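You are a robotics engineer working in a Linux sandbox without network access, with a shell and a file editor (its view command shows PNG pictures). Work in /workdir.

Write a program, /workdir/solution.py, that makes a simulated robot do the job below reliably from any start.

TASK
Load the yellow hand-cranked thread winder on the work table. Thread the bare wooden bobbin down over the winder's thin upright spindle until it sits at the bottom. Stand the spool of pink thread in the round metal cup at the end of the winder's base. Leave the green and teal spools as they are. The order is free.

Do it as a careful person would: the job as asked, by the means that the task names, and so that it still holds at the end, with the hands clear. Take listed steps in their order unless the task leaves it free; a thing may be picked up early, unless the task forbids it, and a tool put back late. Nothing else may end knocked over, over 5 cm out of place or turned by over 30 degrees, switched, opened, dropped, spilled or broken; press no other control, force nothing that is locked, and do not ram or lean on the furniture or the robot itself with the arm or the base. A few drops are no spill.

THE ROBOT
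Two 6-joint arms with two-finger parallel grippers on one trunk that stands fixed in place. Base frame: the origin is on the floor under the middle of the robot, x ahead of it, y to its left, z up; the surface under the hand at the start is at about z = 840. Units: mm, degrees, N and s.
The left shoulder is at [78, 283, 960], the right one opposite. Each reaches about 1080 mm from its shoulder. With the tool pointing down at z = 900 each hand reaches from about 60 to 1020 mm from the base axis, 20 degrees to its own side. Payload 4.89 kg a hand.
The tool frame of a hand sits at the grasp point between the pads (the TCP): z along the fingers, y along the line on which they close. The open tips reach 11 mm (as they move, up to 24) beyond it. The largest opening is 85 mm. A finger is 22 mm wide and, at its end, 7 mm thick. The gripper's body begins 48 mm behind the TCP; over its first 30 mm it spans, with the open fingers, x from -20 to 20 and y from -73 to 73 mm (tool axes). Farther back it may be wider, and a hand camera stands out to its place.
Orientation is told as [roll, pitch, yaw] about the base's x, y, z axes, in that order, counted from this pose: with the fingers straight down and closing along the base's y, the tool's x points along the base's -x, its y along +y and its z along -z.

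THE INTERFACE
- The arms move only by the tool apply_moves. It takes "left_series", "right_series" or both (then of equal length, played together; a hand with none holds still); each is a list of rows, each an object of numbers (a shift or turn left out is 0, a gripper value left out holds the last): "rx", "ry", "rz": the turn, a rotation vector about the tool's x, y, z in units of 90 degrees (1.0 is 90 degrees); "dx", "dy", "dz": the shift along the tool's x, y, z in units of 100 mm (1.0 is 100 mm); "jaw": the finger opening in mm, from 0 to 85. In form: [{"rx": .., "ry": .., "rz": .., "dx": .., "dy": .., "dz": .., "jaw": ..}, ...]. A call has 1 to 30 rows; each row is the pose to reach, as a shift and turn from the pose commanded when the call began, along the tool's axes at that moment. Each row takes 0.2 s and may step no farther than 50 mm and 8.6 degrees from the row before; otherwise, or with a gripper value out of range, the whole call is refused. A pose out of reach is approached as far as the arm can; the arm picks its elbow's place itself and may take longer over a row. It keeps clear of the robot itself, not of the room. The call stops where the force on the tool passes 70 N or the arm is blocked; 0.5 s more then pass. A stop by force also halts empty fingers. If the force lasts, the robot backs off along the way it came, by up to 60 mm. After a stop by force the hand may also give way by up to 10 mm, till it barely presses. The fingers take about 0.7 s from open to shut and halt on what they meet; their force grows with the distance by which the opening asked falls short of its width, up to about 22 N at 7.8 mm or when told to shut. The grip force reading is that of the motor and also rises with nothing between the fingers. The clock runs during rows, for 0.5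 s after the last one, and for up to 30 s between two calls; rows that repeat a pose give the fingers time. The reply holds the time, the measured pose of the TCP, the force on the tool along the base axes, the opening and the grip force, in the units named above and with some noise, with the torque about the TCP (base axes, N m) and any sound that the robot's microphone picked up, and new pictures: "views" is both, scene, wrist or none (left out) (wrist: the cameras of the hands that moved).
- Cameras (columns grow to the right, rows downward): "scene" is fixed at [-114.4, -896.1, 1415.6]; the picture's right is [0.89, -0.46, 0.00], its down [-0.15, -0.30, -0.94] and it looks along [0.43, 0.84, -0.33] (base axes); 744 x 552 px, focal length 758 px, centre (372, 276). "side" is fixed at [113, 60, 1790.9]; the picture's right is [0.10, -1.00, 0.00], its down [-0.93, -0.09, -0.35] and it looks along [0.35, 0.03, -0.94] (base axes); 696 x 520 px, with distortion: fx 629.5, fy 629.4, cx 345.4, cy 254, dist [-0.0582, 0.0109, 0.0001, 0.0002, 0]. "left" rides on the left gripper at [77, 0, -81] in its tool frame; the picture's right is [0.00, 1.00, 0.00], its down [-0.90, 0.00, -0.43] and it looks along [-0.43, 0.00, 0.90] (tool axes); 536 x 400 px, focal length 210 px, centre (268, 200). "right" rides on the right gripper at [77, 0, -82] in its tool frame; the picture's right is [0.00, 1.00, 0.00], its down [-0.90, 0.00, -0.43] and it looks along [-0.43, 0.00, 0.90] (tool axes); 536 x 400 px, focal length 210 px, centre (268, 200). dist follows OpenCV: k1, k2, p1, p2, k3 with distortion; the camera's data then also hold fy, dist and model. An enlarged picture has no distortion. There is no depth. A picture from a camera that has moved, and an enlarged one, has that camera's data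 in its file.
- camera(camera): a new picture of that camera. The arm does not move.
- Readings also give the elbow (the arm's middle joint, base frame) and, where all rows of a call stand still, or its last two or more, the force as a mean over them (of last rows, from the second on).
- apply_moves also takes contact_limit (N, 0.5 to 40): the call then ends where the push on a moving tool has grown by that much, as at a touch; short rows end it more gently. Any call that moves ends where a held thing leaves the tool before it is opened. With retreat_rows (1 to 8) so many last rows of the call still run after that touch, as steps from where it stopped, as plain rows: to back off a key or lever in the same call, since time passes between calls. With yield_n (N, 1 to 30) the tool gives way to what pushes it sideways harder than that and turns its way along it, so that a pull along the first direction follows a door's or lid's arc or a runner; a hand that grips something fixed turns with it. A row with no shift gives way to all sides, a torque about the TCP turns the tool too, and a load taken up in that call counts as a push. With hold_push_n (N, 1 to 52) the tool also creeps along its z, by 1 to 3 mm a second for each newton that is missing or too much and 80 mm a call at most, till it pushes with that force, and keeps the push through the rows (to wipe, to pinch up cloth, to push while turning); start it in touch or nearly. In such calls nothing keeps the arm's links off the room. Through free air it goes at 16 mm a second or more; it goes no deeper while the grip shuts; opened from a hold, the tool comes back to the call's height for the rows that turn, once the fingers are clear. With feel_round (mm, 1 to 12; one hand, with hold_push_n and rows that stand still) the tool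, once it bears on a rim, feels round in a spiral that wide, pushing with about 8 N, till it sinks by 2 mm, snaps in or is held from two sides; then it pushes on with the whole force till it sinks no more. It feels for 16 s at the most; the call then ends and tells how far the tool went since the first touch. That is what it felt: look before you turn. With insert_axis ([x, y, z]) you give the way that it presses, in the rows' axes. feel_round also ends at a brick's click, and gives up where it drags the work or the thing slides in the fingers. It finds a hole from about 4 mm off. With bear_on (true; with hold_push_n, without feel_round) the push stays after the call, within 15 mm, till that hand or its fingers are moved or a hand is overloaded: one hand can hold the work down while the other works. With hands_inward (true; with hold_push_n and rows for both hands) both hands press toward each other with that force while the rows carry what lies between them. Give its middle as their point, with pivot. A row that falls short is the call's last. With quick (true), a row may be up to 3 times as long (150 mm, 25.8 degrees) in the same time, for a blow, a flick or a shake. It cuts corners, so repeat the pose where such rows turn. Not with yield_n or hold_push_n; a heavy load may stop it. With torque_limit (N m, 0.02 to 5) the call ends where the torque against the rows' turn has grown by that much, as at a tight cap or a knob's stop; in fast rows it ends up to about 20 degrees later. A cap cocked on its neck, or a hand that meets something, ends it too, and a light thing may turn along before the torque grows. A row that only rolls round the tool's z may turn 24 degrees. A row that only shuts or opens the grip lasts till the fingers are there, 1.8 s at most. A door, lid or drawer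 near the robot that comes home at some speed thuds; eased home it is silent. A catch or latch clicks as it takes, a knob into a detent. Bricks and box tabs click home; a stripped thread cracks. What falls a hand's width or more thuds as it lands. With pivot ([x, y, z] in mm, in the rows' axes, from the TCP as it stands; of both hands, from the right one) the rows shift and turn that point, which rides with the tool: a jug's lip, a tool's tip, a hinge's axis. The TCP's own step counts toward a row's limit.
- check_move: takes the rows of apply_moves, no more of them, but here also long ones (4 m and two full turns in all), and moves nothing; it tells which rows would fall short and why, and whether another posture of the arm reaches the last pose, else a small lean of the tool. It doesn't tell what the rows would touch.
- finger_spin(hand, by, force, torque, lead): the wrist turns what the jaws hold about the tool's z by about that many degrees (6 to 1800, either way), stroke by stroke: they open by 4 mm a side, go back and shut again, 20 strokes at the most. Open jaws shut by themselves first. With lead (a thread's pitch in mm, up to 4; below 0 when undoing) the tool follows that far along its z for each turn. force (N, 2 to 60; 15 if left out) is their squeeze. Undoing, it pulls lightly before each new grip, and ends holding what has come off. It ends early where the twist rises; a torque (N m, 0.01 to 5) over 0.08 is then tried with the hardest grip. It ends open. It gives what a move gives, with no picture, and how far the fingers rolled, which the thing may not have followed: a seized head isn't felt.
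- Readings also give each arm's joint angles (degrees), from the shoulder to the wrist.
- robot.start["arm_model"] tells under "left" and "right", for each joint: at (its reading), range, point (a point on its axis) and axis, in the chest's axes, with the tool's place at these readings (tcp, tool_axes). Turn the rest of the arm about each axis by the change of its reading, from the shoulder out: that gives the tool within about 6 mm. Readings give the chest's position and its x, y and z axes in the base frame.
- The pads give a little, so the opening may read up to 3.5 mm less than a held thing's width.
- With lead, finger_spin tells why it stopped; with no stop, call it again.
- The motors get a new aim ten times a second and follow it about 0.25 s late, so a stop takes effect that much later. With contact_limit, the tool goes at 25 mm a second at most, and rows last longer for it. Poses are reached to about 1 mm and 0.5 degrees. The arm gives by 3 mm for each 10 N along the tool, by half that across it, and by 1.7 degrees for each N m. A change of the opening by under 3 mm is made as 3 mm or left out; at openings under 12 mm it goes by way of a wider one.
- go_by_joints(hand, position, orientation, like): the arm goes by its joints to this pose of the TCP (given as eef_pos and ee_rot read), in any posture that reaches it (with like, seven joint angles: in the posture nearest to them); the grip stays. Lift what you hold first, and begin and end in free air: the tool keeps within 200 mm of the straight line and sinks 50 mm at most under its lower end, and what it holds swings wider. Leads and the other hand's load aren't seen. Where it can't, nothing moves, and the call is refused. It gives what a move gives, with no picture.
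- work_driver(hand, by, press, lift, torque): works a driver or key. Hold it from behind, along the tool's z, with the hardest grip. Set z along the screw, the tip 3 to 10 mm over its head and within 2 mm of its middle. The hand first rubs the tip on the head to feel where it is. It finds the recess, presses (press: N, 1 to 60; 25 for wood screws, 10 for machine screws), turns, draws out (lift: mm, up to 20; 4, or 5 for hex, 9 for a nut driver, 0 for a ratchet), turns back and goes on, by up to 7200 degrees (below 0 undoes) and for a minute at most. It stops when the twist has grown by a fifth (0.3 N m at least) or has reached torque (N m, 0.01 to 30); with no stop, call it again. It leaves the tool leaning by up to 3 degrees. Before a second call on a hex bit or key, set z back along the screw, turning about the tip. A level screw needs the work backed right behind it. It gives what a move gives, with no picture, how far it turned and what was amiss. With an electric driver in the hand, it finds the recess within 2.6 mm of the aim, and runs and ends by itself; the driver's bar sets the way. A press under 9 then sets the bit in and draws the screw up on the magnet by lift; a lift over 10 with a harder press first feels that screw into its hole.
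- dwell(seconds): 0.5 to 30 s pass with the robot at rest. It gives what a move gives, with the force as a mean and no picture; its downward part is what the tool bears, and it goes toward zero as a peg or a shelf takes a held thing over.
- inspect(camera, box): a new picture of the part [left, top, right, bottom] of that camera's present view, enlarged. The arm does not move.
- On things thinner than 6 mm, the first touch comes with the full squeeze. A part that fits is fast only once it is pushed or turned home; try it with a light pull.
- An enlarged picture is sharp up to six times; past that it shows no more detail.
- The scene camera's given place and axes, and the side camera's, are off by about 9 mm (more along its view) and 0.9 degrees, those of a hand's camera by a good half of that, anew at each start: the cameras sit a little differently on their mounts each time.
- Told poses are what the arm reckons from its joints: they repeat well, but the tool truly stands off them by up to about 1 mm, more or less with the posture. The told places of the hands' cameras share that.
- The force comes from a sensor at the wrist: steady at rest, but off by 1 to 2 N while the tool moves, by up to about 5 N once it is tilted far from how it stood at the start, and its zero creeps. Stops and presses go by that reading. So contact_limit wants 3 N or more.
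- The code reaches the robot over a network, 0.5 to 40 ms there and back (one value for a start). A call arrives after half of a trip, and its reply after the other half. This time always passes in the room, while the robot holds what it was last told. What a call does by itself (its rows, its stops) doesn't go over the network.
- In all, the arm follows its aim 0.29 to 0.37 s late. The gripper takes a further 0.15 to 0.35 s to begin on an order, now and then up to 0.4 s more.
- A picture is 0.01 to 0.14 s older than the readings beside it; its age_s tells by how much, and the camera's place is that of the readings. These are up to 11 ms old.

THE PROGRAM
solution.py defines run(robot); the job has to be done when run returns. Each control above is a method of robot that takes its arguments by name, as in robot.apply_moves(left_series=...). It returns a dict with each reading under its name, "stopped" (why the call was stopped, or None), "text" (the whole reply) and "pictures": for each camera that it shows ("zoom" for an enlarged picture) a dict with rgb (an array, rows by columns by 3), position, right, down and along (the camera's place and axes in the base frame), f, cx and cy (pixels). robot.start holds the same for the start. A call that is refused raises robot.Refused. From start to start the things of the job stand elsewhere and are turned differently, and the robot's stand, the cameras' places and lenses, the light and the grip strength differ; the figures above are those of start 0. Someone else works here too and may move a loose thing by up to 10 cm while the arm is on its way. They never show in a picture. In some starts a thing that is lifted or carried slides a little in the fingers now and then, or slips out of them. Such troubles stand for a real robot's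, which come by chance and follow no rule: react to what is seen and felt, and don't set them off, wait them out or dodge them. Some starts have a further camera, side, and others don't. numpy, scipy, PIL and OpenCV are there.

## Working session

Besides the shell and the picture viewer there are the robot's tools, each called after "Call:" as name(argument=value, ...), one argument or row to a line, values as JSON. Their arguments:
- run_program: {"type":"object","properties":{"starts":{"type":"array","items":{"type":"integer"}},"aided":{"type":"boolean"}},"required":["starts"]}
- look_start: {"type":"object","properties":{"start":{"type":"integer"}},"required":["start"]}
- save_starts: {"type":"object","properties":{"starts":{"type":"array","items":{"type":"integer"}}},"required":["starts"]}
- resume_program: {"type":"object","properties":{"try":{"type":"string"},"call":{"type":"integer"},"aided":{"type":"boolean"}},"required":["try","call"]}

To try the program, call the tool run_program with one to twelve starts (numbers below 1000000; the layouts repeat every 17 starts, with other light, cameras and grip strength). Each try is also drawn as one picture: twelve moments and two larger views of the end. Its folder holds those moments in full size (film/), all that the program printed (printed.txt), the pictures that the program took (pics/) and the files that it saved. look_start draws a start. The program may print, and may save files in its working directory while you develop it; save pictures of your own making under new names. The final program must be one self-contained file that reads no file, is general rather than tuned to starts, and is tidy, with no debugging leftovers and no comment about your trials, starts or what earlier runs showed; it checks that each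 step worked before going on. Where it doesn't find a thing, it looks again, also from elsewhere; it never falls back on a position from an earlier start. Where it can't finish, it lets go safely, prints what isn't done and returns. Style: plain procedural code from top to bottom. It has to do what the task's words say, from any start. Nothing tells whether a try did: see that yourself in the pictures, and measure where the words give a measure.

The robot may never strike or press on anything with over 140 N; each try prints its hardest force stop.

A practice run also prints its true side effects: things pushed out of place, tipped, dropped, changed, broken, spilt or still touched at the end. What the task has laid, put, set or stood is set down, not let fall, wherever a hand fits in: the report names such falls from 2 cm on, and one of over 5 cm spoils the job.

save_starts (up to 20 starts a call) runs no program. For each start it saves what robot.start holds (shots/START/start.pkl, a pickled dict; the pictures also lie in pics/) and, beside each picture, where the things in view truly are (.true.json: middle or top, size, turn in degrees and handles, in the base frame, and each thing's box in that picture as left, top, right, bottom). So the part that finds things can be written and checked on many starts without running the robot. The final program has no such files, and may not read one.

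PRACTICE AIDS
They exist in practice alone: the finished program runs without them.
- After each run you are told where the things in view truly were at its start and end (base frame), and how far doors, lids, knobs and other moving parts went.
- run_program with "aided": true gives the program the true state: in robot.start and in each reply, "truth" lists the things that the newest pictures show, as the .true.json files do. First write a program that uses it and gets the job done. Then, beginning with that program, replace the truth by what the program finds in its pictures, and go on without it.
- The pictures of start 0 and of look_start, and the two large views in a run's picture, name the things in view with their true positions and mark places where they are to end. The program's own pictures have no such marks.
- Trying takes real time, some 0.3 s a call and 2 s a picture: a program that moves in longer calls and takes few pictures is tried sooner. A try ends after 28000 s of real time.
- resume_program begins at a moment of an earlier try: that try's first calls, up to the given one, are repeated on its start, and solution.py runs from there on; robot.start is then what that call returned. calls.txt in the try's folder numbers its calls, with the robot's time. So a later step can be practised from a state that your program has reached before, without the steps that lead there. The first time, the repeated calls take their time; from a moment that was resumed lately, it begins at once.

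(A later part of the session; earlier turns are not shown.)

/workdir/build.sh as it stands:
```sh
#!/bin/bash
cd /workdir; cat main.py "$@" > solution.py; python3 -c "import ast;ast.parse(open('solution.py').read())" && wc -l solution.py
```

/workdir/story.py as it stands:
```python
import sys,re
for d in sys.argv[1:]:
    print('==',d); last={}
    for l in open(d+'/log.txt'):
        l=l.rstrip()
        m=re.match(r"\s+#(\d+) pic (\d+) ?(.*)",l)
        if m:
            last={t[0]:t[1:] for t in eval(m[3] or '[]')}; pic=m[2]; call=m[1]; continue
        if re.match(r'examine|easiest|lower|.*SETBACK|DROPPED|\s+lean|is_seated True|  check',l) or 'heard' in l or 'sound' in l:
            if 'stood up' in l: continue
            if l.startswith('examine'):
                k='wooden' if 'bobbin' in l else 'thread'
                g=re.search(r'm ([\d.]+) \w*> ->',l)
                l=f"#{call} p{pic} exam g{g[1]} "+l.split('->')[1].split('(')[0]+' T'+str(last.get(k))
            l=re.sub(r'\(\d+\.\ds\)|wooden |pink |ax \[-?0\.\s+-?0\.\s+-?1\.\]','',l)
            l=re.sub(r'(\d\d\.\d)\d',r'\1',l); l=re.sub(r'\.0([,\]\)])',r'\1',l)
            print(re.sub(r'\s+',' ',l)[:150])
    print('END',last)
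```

Call:
run_program(
  starts=[15,16,21,29],
  aided=true,
)

```text
start 15: the program ran to its end; ended at 495 s after 276 calls; force stops 0; side effects: none; picture: runs/010_start15/film.png
truly, at the start (base frame, mm): wooden bobbin middle [344.0, -55.0, 860.0], turned 149.0 degrees; winder spindle top [523.0, 42.0, 916.0], turned -45.0 degrees; thread spool middle [509.0, -98.0, 865.0], turned 105.0 degrees; winder spool cup top [472.0, 94.0, 855.0], turned -45.0 degrees; winder spindle middle [523.0, 42.0, 914.0], turned to -0.0 degrees (shut 0.0, open 360.0); winder crank middle [617.0, -29.0, 950.0], turned to -0.0 degrees (shut 0.0, open 360.0); thread spool middle [638.0, -246.0, 865.0], turned 135.0 degrees; thread spool middle [677.0, -285.0, 865.0], turned 135.0 degrees; spare button middle [735.0, 141.0, 842.0], turned 155.0 degrees; presser foot middle [882.0, -198.0, 1060.0], slid to 0.0 (shut 0.0, open 25.0); needle bar middle [867.0, -214.0, 955.0], slid to 0.0 (shut 0.0, open 22.0); spare button middle [792.0, 127.0, 842.0], turned 135.0 degrees; button jar lid middle [834.0, 42.0, 919.0], turned -55.0 degrees
truly, at the end (base frame, mm): wooden bobbin middle [525.0, 42.0, 936.0], turned -43.0 degrees; winder spindle top [523.0, 42.0, 916.0], turned -45.0 degrees; thread spool middle [472.0, 95.0, 881.0], turned -16.0 degrees; winder spool cup top [472.0, 94.0, 855.0], turned -45.0 degrees; winder spindle middle [523.0, 42.0, 914.0], turned to -0.9 degrees (shut 0.0, open 360.0); winder crank middle [617.0, -29.0, 950.0], turned to -0.3 degrees (shut 0.0, open 360.0); spare button middle [735.0, 141.0, 842.0], turned 155.0 degrees; button jar lid middle [834.0, 42.0, 919.0], turned -55.0 degrees; spare button middle [792.0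, 127.0, 842.0], turned 135.0 degrees; button jar middle [834.0, 42.0, 881.0], turned -55.0 degrees; thread spool middle [638.0, -246.0, 865.0], turned 135.0 degrees; thread spool middle [677.0, -285.0, 865.0], turned 135.0 degrees
truly, parts that move: winder spindle turns from 0 (shut) to 360 (open) degrees: -0 at the start, -0.9 to -0 on the way, -0.9 at the end; winder crank turns from 0 (shut) to 360 (open) degrees: -0 at the start, -0.3 to -0 on the way, -0.3 at the end; presser foot slides from 0 (shut) to 25 (open) mm: 0 at the start, 0 to 0 on the way, 0 at the end; needle bar slides from 0 (shut) to 22 (open) mm: 0 at the start, 0 to 0 on the way, 0 at the end; work table thread top drawer slides from 0 (shut) to 350 (open) mm: 0 at the start, 0 to 0 on the way, 0 at the end
The wooden bobbin: dropped on purpose
The wooden bobbin: it has to be stood up and taken anew
The wooden bobbin: it has to be stood up and taken anew
The wooden bobbin: dropped on purpose
The wooden bobbin: it has to be stood up and taken anew
The pink spool: dropped on purpose
The pink spool: it has to be stood up and taken anew
The winder is loaded.

start 16: the program ran to its end; ended at 480 s after 271 calls; force stops 0; side effects: none; picture: runs/010_start16/film.png
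truly, at the start (base frame, mm): wooden bobbin middle [294.0, 24.0, 860.0], turned -156.0 degrees; winder spindle top [523.0, 113.0, 916.0], turned -45.0 degrees; thread spool middle [478.0, -82.0, 865.0], turned -9.0 degrees; winder spool cup top [472.0, 165.0, 855.0], turned -45.0 degrees; winder crank middle [617.0, 41.0, 950.0], turned to -0.0 degrees (shut 0.0, open 360.0); thread spool middle [634.0, -179.0, 865.0], turned 135.0 degrees; winder spindle middle [523.0, 113.0, 914.0], turned to -0.0 degrees (shut 0.0, open 360.0); thread spool middle [673.0, -218.0, 865.0], turned 135.0 degrees; presser foot middle [882.0, -128.0, 1060.0], slid to 0.0 (shut 0.0, open 25.0)
truly, at the end (base frame, mm): wooden bobbin middle [524.0, 113.0, 936.0], turned 143.0 degrees; winder spindle top [523.0, 113.0, 916.0], turned -45.0 degrees; thread spool middle [472.0, 166.0, 881.0], turned 68.0 degrees; winder spool cup top [472.0, 165.0, 855.0], turned -45.0 degrees; winder spindle middle [523.0, 113.0, 914.0], turned to 0.2 degrees (shut 0.0, open 360.0); winder crank middle [617.0, 41.0, 950.0], turned to 0.1 degrees (shut 0.0, open 360.0); spare button middle [735.0, 212.0, 842.0], turned 155.0 degrees; button jar lid middle [834.0, 113.0, 919.0], turned -55.0 degrees; spare button middle [792.0, 198.0, 842.0], turned 135.0 degrees; button jar middle [834.0, 113.0, 881.0], turned -55.0 degrees; thread spool middle [634.0, -179.0, 865.0], turned 135.0 degrees; thread spool middle [673.0, -218.0, 865.0], turned 135.0 degrees
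truly, parts that move: winder crank turns from 0 (shut) to 360 (open) degrees: -0 at the start, -0 to 0.1 on the way, 0.1 at the end; winder spindle turns from 0 (shut) to 360 (open) degrees: -0 at the start, -0 to 0.2 on the way, 0.2 at the end; presser foot slides from 0 (shut) to 25 (open) mm: 0 at the start, 0 to 0 on the way, 0 at the end; needle bar slides from 0 (shut) to 22 (open) mm: 0 at the start, 0 to 0 on the way, 0 at the end; work table thread top drawer slides from 0 (shut) to 350 (open) mm: 0 at the start, 0 to 0 on the way, 0 at the end
The wooden bobbin: dropped on purpose
The wooden bobbin: it has to be stood up and taken anew
The wooden bobbin: it has to be stood up and taken anew
The wooden bobbin: dropped on purpose
The wooden bobbin: it has to be stood up and taken anew
The pink spool: dropped on purpose
The pink spool: it has to be stood up and taken anew
The winder is loaded.

start 21: the program ran to its end; ended at 371 s after 226 calls; force stops 0; side effects: none; picture: runs/010_start21/film.png
truly, at the start (base frame, mm): wooden bobbin middle [340.0, -23.0, 860.0], turned -91.0 degrees; winder spindle top [488.0, 78.0, 916.0], turned -45.0 degrees; thread spool middle [425.0, -136.0, 865.0], turned -2.0 degrees; winder spool cup top [436.0, 129.0, 855.0], turned -45.0 degrees; thread spool middle [536.0, -277.0, 865.0], turned 135.0 degrees; thread spool middle [575.0, -316.0, 865.0], turned 135.0 degrees; presser foot middle [847.0, -163.0, 1060.0], slid to 0.0 (shut 0.0, open 25.0); needle bar middle [832.0, -178.0, 955.0], slid to 0.0 (shut 0.0, open 22.0); winder crank middle [582.0, 6.0, 950.0], turned to -0.0 degrees (shut 0.0, open 360.0); winder spindle middle [488.0, 78.0, 914.0], turned to -0.0 degrees (shut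 0.0, open 360.0); spare button middle [700.0, 177.0, 842.0], turned 155.0 degrees; button jar lid middle [799.0, 78.0, 919.0], turned -55.0 degrees; spare button middle [757.0, 163.0, 842.0], turned 135.0 degrees
truly, at the end (base frame, mm): wooden bobbin middle [488.0, 78.0, 936.0], turned -86.0 degrees; winder spindle top [488.0, 78.0, 916.0], turned -45.0 degrees; thread spool middle [438.0, 131.0, 881.0], turned 166.0 degrees; winder spool cup top [436.0, 129.0, 855.0], turned -45.0 degrees; winder spindle middle [488.0, 78.0, 914.0], turned to 0.0 degrees (shut 0.0, open 360.0); winder crank middle [582.0, 6.0, 950.0], turned to 0.0 degrees (shut 0.0, open 360.0); spare button middle [700.0, 177.0, 842.0], turned 155.0 degrees; button jar lid middle [799.0, 78.0, 919.0], turned -55.0 degrees; spare button middle [757.0, 163.0, 842.0], turned 135.0 degrees; button jar middle [799.0, 78.0, 881.0], turned -55.0 degrees; thread spool middle [536.0, -277.0, 865.0], turned 135.0 degrees
truly, parts that move: presser foot slides from 0 (shut) to 25 (open) mm: 0 at the start, 0 to 0 on the way, 0 at the end; needle bar slides from 0 (shut) to 22 (open) mm: 0 at the start, 0 to 0 on the way, 0 at the end; winder crank turns from 0 (shut) to 360 (open) degrees: -0 at the start, -0 to -0 on the way, 0 at the end; winder spindle turns from 0 (shut) to 360 (open) degrees: -0 at the start, -0 to -0 on the way, 0 at the end; work table thread top drawer slides from 0 (shut) to 350 (open) mm: 0 at the start, 0 to 0 on the way, 0 at the end
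The wooden bobbin: dropped on purpose
The wooden bobbin: the hand did not get to its place
Setting down: the hand did not get to its place
The pink spool: dropped on purpose
The pink spool: it has to be stood up and taken anew
The pink spool: it has to be stood up and taken anew
The winder is loaded.

start 29: the program ran to its end; ended at 472 s after 272 calls; force stops 0; side effects: none; picture: runs/010_start29/film.png
truly, at the start (base frame, mm): wooden bobbin middle [323.0, 155.0, 860.0], turned 48.0 degrees; winder spindle top [488.0, 148.0, 916.0], turned -45.0 degrees; thread spool middle [436.0, -36.0, 865.0], turned 158.0 degrees; winder spool cup top [436.0, 200.0, 855.0], turned -45.0 degrees; winder crank middle [582.0, 77.0, 950.0], turned to -0.0 degrees (shut 0.0, open 360.0); winder spindle middle [488.0, 148.0, 914.0], turned to -0.0 degrees (shut 0.0, open 360.0); thread spool middle [578.0, -165.0, 865.0], turned 135.0 degrees; thread spool middle [617.0, -204.0, 865.0], turned 135.0 degrees; spare button middle [700.0, 247.0, 842.0], turned 155.0 degrees
truly, at the end (base frame, mm): wooden bobbin middle [488.0, 149.0, 936.0], turned -158.0 degrees; winder spindle top [488.0, 148.0, 916.0], turned -45.0 degrees; thread spool middle [437.0, 202.0, 881.0], turned -86.0 degrees; winder spool cup top [436.0, 200.0, 855.0], turned -45.0 degrees; winder spindle middle [488.0, 148.0, 914.0], turned to -0.6 degrees (shut 0.0, open 360.0); winder crank middle [582.0, 77.0, 950.0], turned to -0.2 degrees (shut 0.0, open 360.0); spare button middle [700.0, 247.0, 842.0], turned 155.0 degrees; button jar lid middle [799.0, 148.0, 919.0], turned -55.0 degrees; spare button middle [757.0, 233.0, 842.0], turned 135.0 degrees; button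 jar middle [799.0, 148.0, 881.0], turned -55.0 degrees; thread spool middle [578.0, -165.0, 865.0], turned 135.0 degrees
truly, parts that move: winder crank turns from 0 (shut) to 360 (open) degrees: -0 at the start, -0.2 to -0 on the way, -0.2 at the end; winder spindle turns from 0 (shut) to 360 (open) degrees: -0 at the start, -0.6 to -0 on the way, -0.6 at the end; presser foot slides from 0 (shut) to 25 (open) mm: 0 at the start, 0 to 0 on the way, 0 at the end; needle bar slides from 0 (shut) to 22 (open) mm: 0 at the start, 0 to 0 on the way, 0 at the end; work table thread top drawer slides from 0 (shut) to 350 (open) mm: 0 at the start, 0 to 0 on the way, 0 at the end
The wooden bobbin: dropped on purpose
The wooden bobbin: it has to be stood up and taken anew
The wooden bobbin: it has to be stood up and taken anew
The wooden bobbin: dropped on purpose
The wooden bobbin: it has to be stood up and taken anew
The pink spool: dropped on purpose
The pink spool: it has to be stood up and taken anew
The winder is loaded.
```

```bash
cd /workdir && python3 story.py runs/010_start21 | cut -c1-200; grep -n -B4 -A3 "did not get" runs/010_start21/log.txt | cut -c1-230
```

```text
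== runs/010_start21
#32 p15 exam g0.45 <bobbin [340.4 -23.3 859.7] m 0.71 > T([340, -23, 860], 0, -91)
easiest [340.4 -23.3 870.2 0. 0. -45. ] open 60 gap 7.5 
DROPPED
#59 p24 exam g0.64 <bobbin [402.7 43.9 859.5] m 0.78 > T([402, 44, 860], 0, -116)
easiest [402.7 43.9 870.0 0. 0. -75. ] open 60 gap 7.3 
easiest [430.9 -34.1 870.5 -0.3 -0.1 -45. ] open 48.9 gap 7.7 
set_down SETBACK the hand did not get to its place
easiest [430.9 -34.1 870.5 -0.3 -0.1 -45. ] open 48.9 gap 7.7 
lower 14.5 
#86 p30 exam g0.00 <bobbin [431.9 -34.5 859.5] m 0.72 > T([432, -35, 860], 0, -86)
easiest [431.9 -34.5 870.0 0. 0. -45. ] open 60 gap 7.3 
lower -0.6 
#109 p37 exam g0.00 <bobbin [488.0 78.2 935.5] m 0.65 > T([488, 78, 936], 0, -86)
is_seated True 
#123 p43 exam g0.49 <spool [ 425.3 -136.3 864.5] m 0.63 > T([425, -136, 865], 0, -2)
easiest [ 425.3 -136.3 882.5 0. 0. -45. ] open 60 gap 19.8 
DROPPED
#150 p52 exam g0.41 <spool [438.1 40.8 855.5] ax [-0.56 0.83 0. ] m 0.80 > T([438, 41, 855], 90, 35)
easiest [433.1 37.5 874.5 0. 0. 34. ] open 64.0 gap 11.8 
easiest [356.1 13.5 875.9 0. 0. -45. ] open 66.9 gap 13.2 
lower 13.4 
#171 p58 exam g0.00 <spool [360.6 10.1 855.5] ax [0.69 0.72 0. ] m 0.75 > T([360, 10, 855], 90, -44)
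easiest [339.3 -11.9 867.0 0. -40. 46. ] open 60 gap 4.1 
easiest [ 343.3 -18.7 896.1 -0.42 49.9 -105. ] open 48.9 gap 34.6 
lower 12.8 
#197 p65 exam g0.00 <spool [346.9 -6.17 864.5] m 0.58 > T([346, -6, 865], 180, 166)
easiest [346.9 -6.17 882.5 0. 0. -45. ] open 60 gap 19.8 
lower -1.2 
#220 p72 exam g0.00 <spool [438.2 130.6 880.6] m 0.68 > T([438, 131, 881], 180, 166)
is_seated True 
#225 p74 exam g0.65 <bobbin [488.3 78.2 935.3] m 0.68 > T([488, 78, 936], 0, -86)
is_seated True 
END {'wooden': ([488.0, 78.0, 936.0], 0, -86.0), 'thread': ([438.0, 131.0, 881.0], 180, 166.0)}
109-  #71 t 104.9 [454.9, -1.0, 918.5] [0.5, 36.5, -29.9] F [-40.1, 19.3, 0.3] w 31.9 30.9  
110-  #72 t 107.0 [455.2, -0.9, 918.7] [0.5, 36.5, -29.9] F [-39.1, 18.2, 1.0] w 31.9 30.9  
111-easiest [430.94 -34.16 870.55  -0.3   -0.1  -45.  ] open 48.9 gap 7.7 (0.0s)
112-  #74 t 111.5 [440.5, -38.2, 889.4] [-1.6, 2.8, -48.9] F [-0.4, -0.2, 0.3] w 31.9 30.7  
113:set_down SETBACK the hand did not get to its place
114-  #75 t 113.5 [440.5, -38.2, 889.5] [-1.6, 2.8, -48.9] F [-0.3, -0.1, 0.6] w 31.9 30.9  
115-easiest [430.94 -34.16 870.55  -0.3   -0.1  -45.  ] open 48.9 gap 7.7 (0.0s)
116-  #77 t 115.3 [430.7, -34.8, 886.7] [-0.4, -0.1, -44.8] F [-0.3, 0.3, 0.2] w 31.9 30.9  
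```

```bash
cd /workdir && python3 story.py runs/010_start15 runs/010_start16 runs/010_start29 | grep -E "==|exam|easiest|SETB|check" | cut -c1-130 | sed -n 1,80p
```

```text
== runs/010_start15
#32 p15 exam g0.50 <bobbin [343.5 -56.3 860.5 ] m 0.56 > T([344, -55, 860], 0, 149)
easiest [343.5 -56.3 871. 0. 0. -45. ] open 60 gap 7.3 
#59 p24 exam g0.31 <bobbin [547.9 -98.0 856.5 ] ax [-0.41 0.91 0. ] m 0.65 > T([548, -97, 855], 90, -156)
easiest [549.6 -97.3 872.5 0. -15. 24. ] open 54.0 gap 3.2 
easiest [ 554.6 -188.5 874.3 0. 0. -45. ] open 57.0 gap 10.7 
#80 p30 exam g0.00 <bobbin [ 547.5 -182.6 856.5 ] ax [0.72 0.69 0. ] m 0.57 > T([548, -181, 855], 90, 135)
easiest [ 527.2 -202.1 867.9 0. -40. 44. ] open 60 gap 4.1 
easiest [ 533.3 -211.6 889.3 -0.25 49.7 -105. ] open 47.1 gap 26.8 
#106 p37 exam g0.00 <bobbin [ 535.8 -202.7 860.5 ] m 0.57 > T([536, -202, 860], 0, -83)
easiest [ 535.8 -202.7 871. 0. 0. -45. ] open 60 gap 7.3 
#133 p46 exam g0.31 <bobbin [386.2 -4.08 856.5 ] ax [ 0.98 0.17 -0. ] m 0.45 > T([386, -3, 855], 90, 99)
easiest [358.5 -8.97 867.9 0. -40. 10. ] open 60 gap 4.1 
easiest [ 364.4 -41.4 890.3 -0.06 49.9 -105. ] open 46.4 gap 28.0 
#157 p52 exam g0.00 <bobbin [367.8 -29.9 860.5 ] m 0.56 > T([368, -29, 860], 0, -38)
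easiest [367.8 -29.9 871. 0. 0. -45. ] open 60 gap 7.3 
#180 p59 exam g0.00 <bobbin [522.9 41.4 935.7] m 0.51 > T([523, 43, 936], 0, -37)
#194 p65 exam g0.47 <spool [509.0 -98.8 865.5 ] m 0.56 > T([509, -98, 865], 0, 105)
easiest [509.0 -98.8 883.5 0. 0. -15. ] open 60 gap 15.5 
#221 p74 exam g0.42 <spool [402.7 19.2 856.5 ] ax [ 1. -0.07 0. ] m 0.63 > T([403, 21, 855], 90, 87)
easiest [372.2 21.4 867.9 0. -40. -4. ] open 60 gap 4.1 
easiest [ 378.4 -83. 900.1 0.33 44. -105. ] open 49.0 gap 36.8 
#247 p81 exam g0.00 <spool [381.7 -77.2 865.5] m 0.50 > T([382, -76, 865], 0, -15)
easiest [381.7 -77.1 883.5 0. 0. -45. ] open 60 gap 19.9 
#270 p88 exam g0.00 <spool [471.6 94.1 881.2] m 0.58 > T([472, 95, 881], 0, -16)
#275 p90 exam g0.51 <bobbin [524.5 41.2 935.9] m 0.54 > T([525, 42, 936], 0, -43)
== runs/010_start16
#32 p15 exam g0.43 <bobbin [294.6 22.8 859.5] m 0.56 > T([294, 24, 860], 0, -156)
easiest [294.6 22.8 870.0 0. 0. -45. ] open 60 gap 7.3 
#59 p24 exam g0.35 <bobbin [546.1 -39.0 855.5] ax [-0.9 0.44 0. ] m 0.69 > T([546, -38, 855], 90, 63)
easiest [544.0 -43.4 873.8 0. -15. 64. ] open 54.0 gap 9.9 
easiest [452.5 14.5 878.0 0. 0. -45. ] open 57.0 gap 15.4 
#80 p30 exam g0.00 <bobbin [450.7 16.1 855.5] ax [0.69 0.72 0. ] m 0.69 > T([450, 17, 855], 90, -45)
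easiest [431.2 -4.1 867.0 0. -40. 46. ] open 60 gap 4.1 
easiest [ 420.7 -0.09 888.8 -0.11 50.1 -105. ] open 46.5 gap 23.7 
#104 p36 exam g0.00 <bobbin [424.3 10.2 859.5] m 0.65 > T([424, 12, 860], 0, 97)
easiest [424.3 10.2 870.0 0. 0. -45. ] open 60 gap 7.3 
#131 p45 exam g0.33 <bobbin [449.4 13.3 855.5] ax [-0.59 0.81 0. ] m 0.83 > T([449, 14, 855], 90, -145)
easiest [432.8 36.1 867.0 0. -40. -54. ] open 60 gap 4.1 
easiest [ 435.1 14.7 887.9 -0.28 50. -105. ] open 46.5 gap 26.5 
#154 p51 exam g0.00 <bobbin [437.7 21.5 859.5] m 0.64 > T([437, 23, 860], 180, 143)
easiest [437.7 21.5 870.0 0. 0. -45. ] open 60 gap 7.3 
#177 p58 exam g0.00 <bobbin [524.0 111.4 934.4] m 0.66 > T([524, 113, 936], 180, 143)
#191 p64 exam g0.51 <spool [478.4 -82.7 864.5] m 0.47 > T([478, -82, 865], 0, -9)
easiest [478.4 -82.7 882.5 0. 0. -45. ] open 60 gap 19.9 
#218 p73 exam g0.40 <spool [492.7 46.3 855.5] ax [-0.14 0.99 0. ] m 0.78 > T([492, 47, 855], 90, 7)
easiest [497.3 14.1 865.1 0. 50. -82. ] open 44 gap 3.5 
easiest [470.7 -34.6 897.4 0.37 -40.1 -45. ] open 48.9 gap 34.5 
#242 p80 exam g0.00 <spool [478.2 -42.8 864.5] m 0.55 > T([478, -42, 865], 180, 73)
easiest [478.2 -42.8 882.5 0. 0. -45. ] open 60 gap 19.9 
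#265 p87 exam g0.00 <spool [472.9 164.5 880.2 ] m 0.55 > T([472, 166, 881], 180, 68)
#270 p89 exam g0.66 <bobbin [523.9 111.7 934.2 ] m 0.68 > T([524, 113, 936], 180, 143)
== runs/010_start29
#32 p15 exam g0.51 <bobbin [322.4 155.0 860.4] m 0.61 > T([323, 155, 860], 0, 48)
easiest [322.4 155.0 870.9 0. 0. -45. ] open 60 gap 7.3 
#59 p24 exam g0.28 <bobbin [464.1 92.0 856.4] ax [-0.74 0.67 0. ] m 0.67 > T([465, 92, 855], 90, -132)
easiest [460.1 87.5 875.4 0. 0. 48. ] open 54.0 gap 11.8 
easiest [396.9 69.3 876.9 0. 0. -45. ] open 57.0 gap 13.3 
#80 p30 exam g0.00 <bobbin [401.5 63.9 856.4] ax [0.72 0.69 0. ] m 0.70 > T([402, 64, 855], 90, 135)
easiest [381.3 44.3 867.9 0. -40. 44. ] open 60 gap 4.1 
easiest [ 383.5 37.0 889.6 0.41 50. -105. ] open 46.6 gap 16.3 
#104 p36 exam g0.00 <bobbin [386.7 49.7 860.4] m 0.65 > TNone
easiest [386.7 49.7 870.9 0. 0. -45. ] open 60 gap 7.3 
#131 p45 exam g0.28 <bobbin [366.0 -9.33 856.4] ax [-0.21 0.98 -0. ] m 0.72 > T([367, -9, 855], 90, 12)
easiest [360.2 18.1 867.9 0. 40. 102. ] open 60 gap 4.1 
easiest [349.1 31.8 888.7 0.09 -50. -45. ] open 46.6 gap 21.5 
#155 p51 exam g0.00 <bobbin [357.3 23.2 860.4] m 0.63 > T([358, 23, 860], 0, -158)
easiest [357.3 23.2 870.9 0. 0. -45. ] open 60 gap 7.3 
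#178 p58 exam g0.00 <bobbin [486.9 149.3 935.9] m 0.59 > T([488, 149, 936], 0, -158)
#192 p64 exam g0.44 <spool [435.6 -36.0 865.4] m 0.57 > T([436, -36, 865], 0, 159)
easiest [435.6 -36.0 883.4 0. 0. -45. ] open 60 gap 19.8 
#219 p73 exam g0.35 <spool [488.0 -47.7 856.4] ax [-0.95 0.31 -0. ] m 0.59 > T([489, -48, 855], 90, 71)
easiest [458.9 -38.2 867.9 0. -40. -18. ] open 60 gap 4.1 
easiest [ 413.4 -15.2 902.8 -0.12 30.2 -105. ] open 48.8 gap 38.0 
#243 p79 exam g0.00 <spool [410.9 -23.2 865.4] m 0.55 > T([412, -23, 865], 180, -87)
easiest [410.9 -23.2 883.4 0. 0. -45. ] open 60 gap 19.8 
#266 p86 exam g0.00 <spool [436.0 201.7 881.3] m 0.62 > T([437, 202, 881], 180, -86)
#271 p88 exam g0.59 <bobbin [486.9 149.3 935.7 ] m 0.63 > T([488, 149, 936], 0, -158)
```

```bash
cd /workdir && ./build.sh && cmp main.py solution.py && python3 -m pyflakes solution.py 2>/dev/null; md5sum solution.py
```

```text
856 solution.py
98a71f7e15e9483619d320b787852feb  solution.py
```

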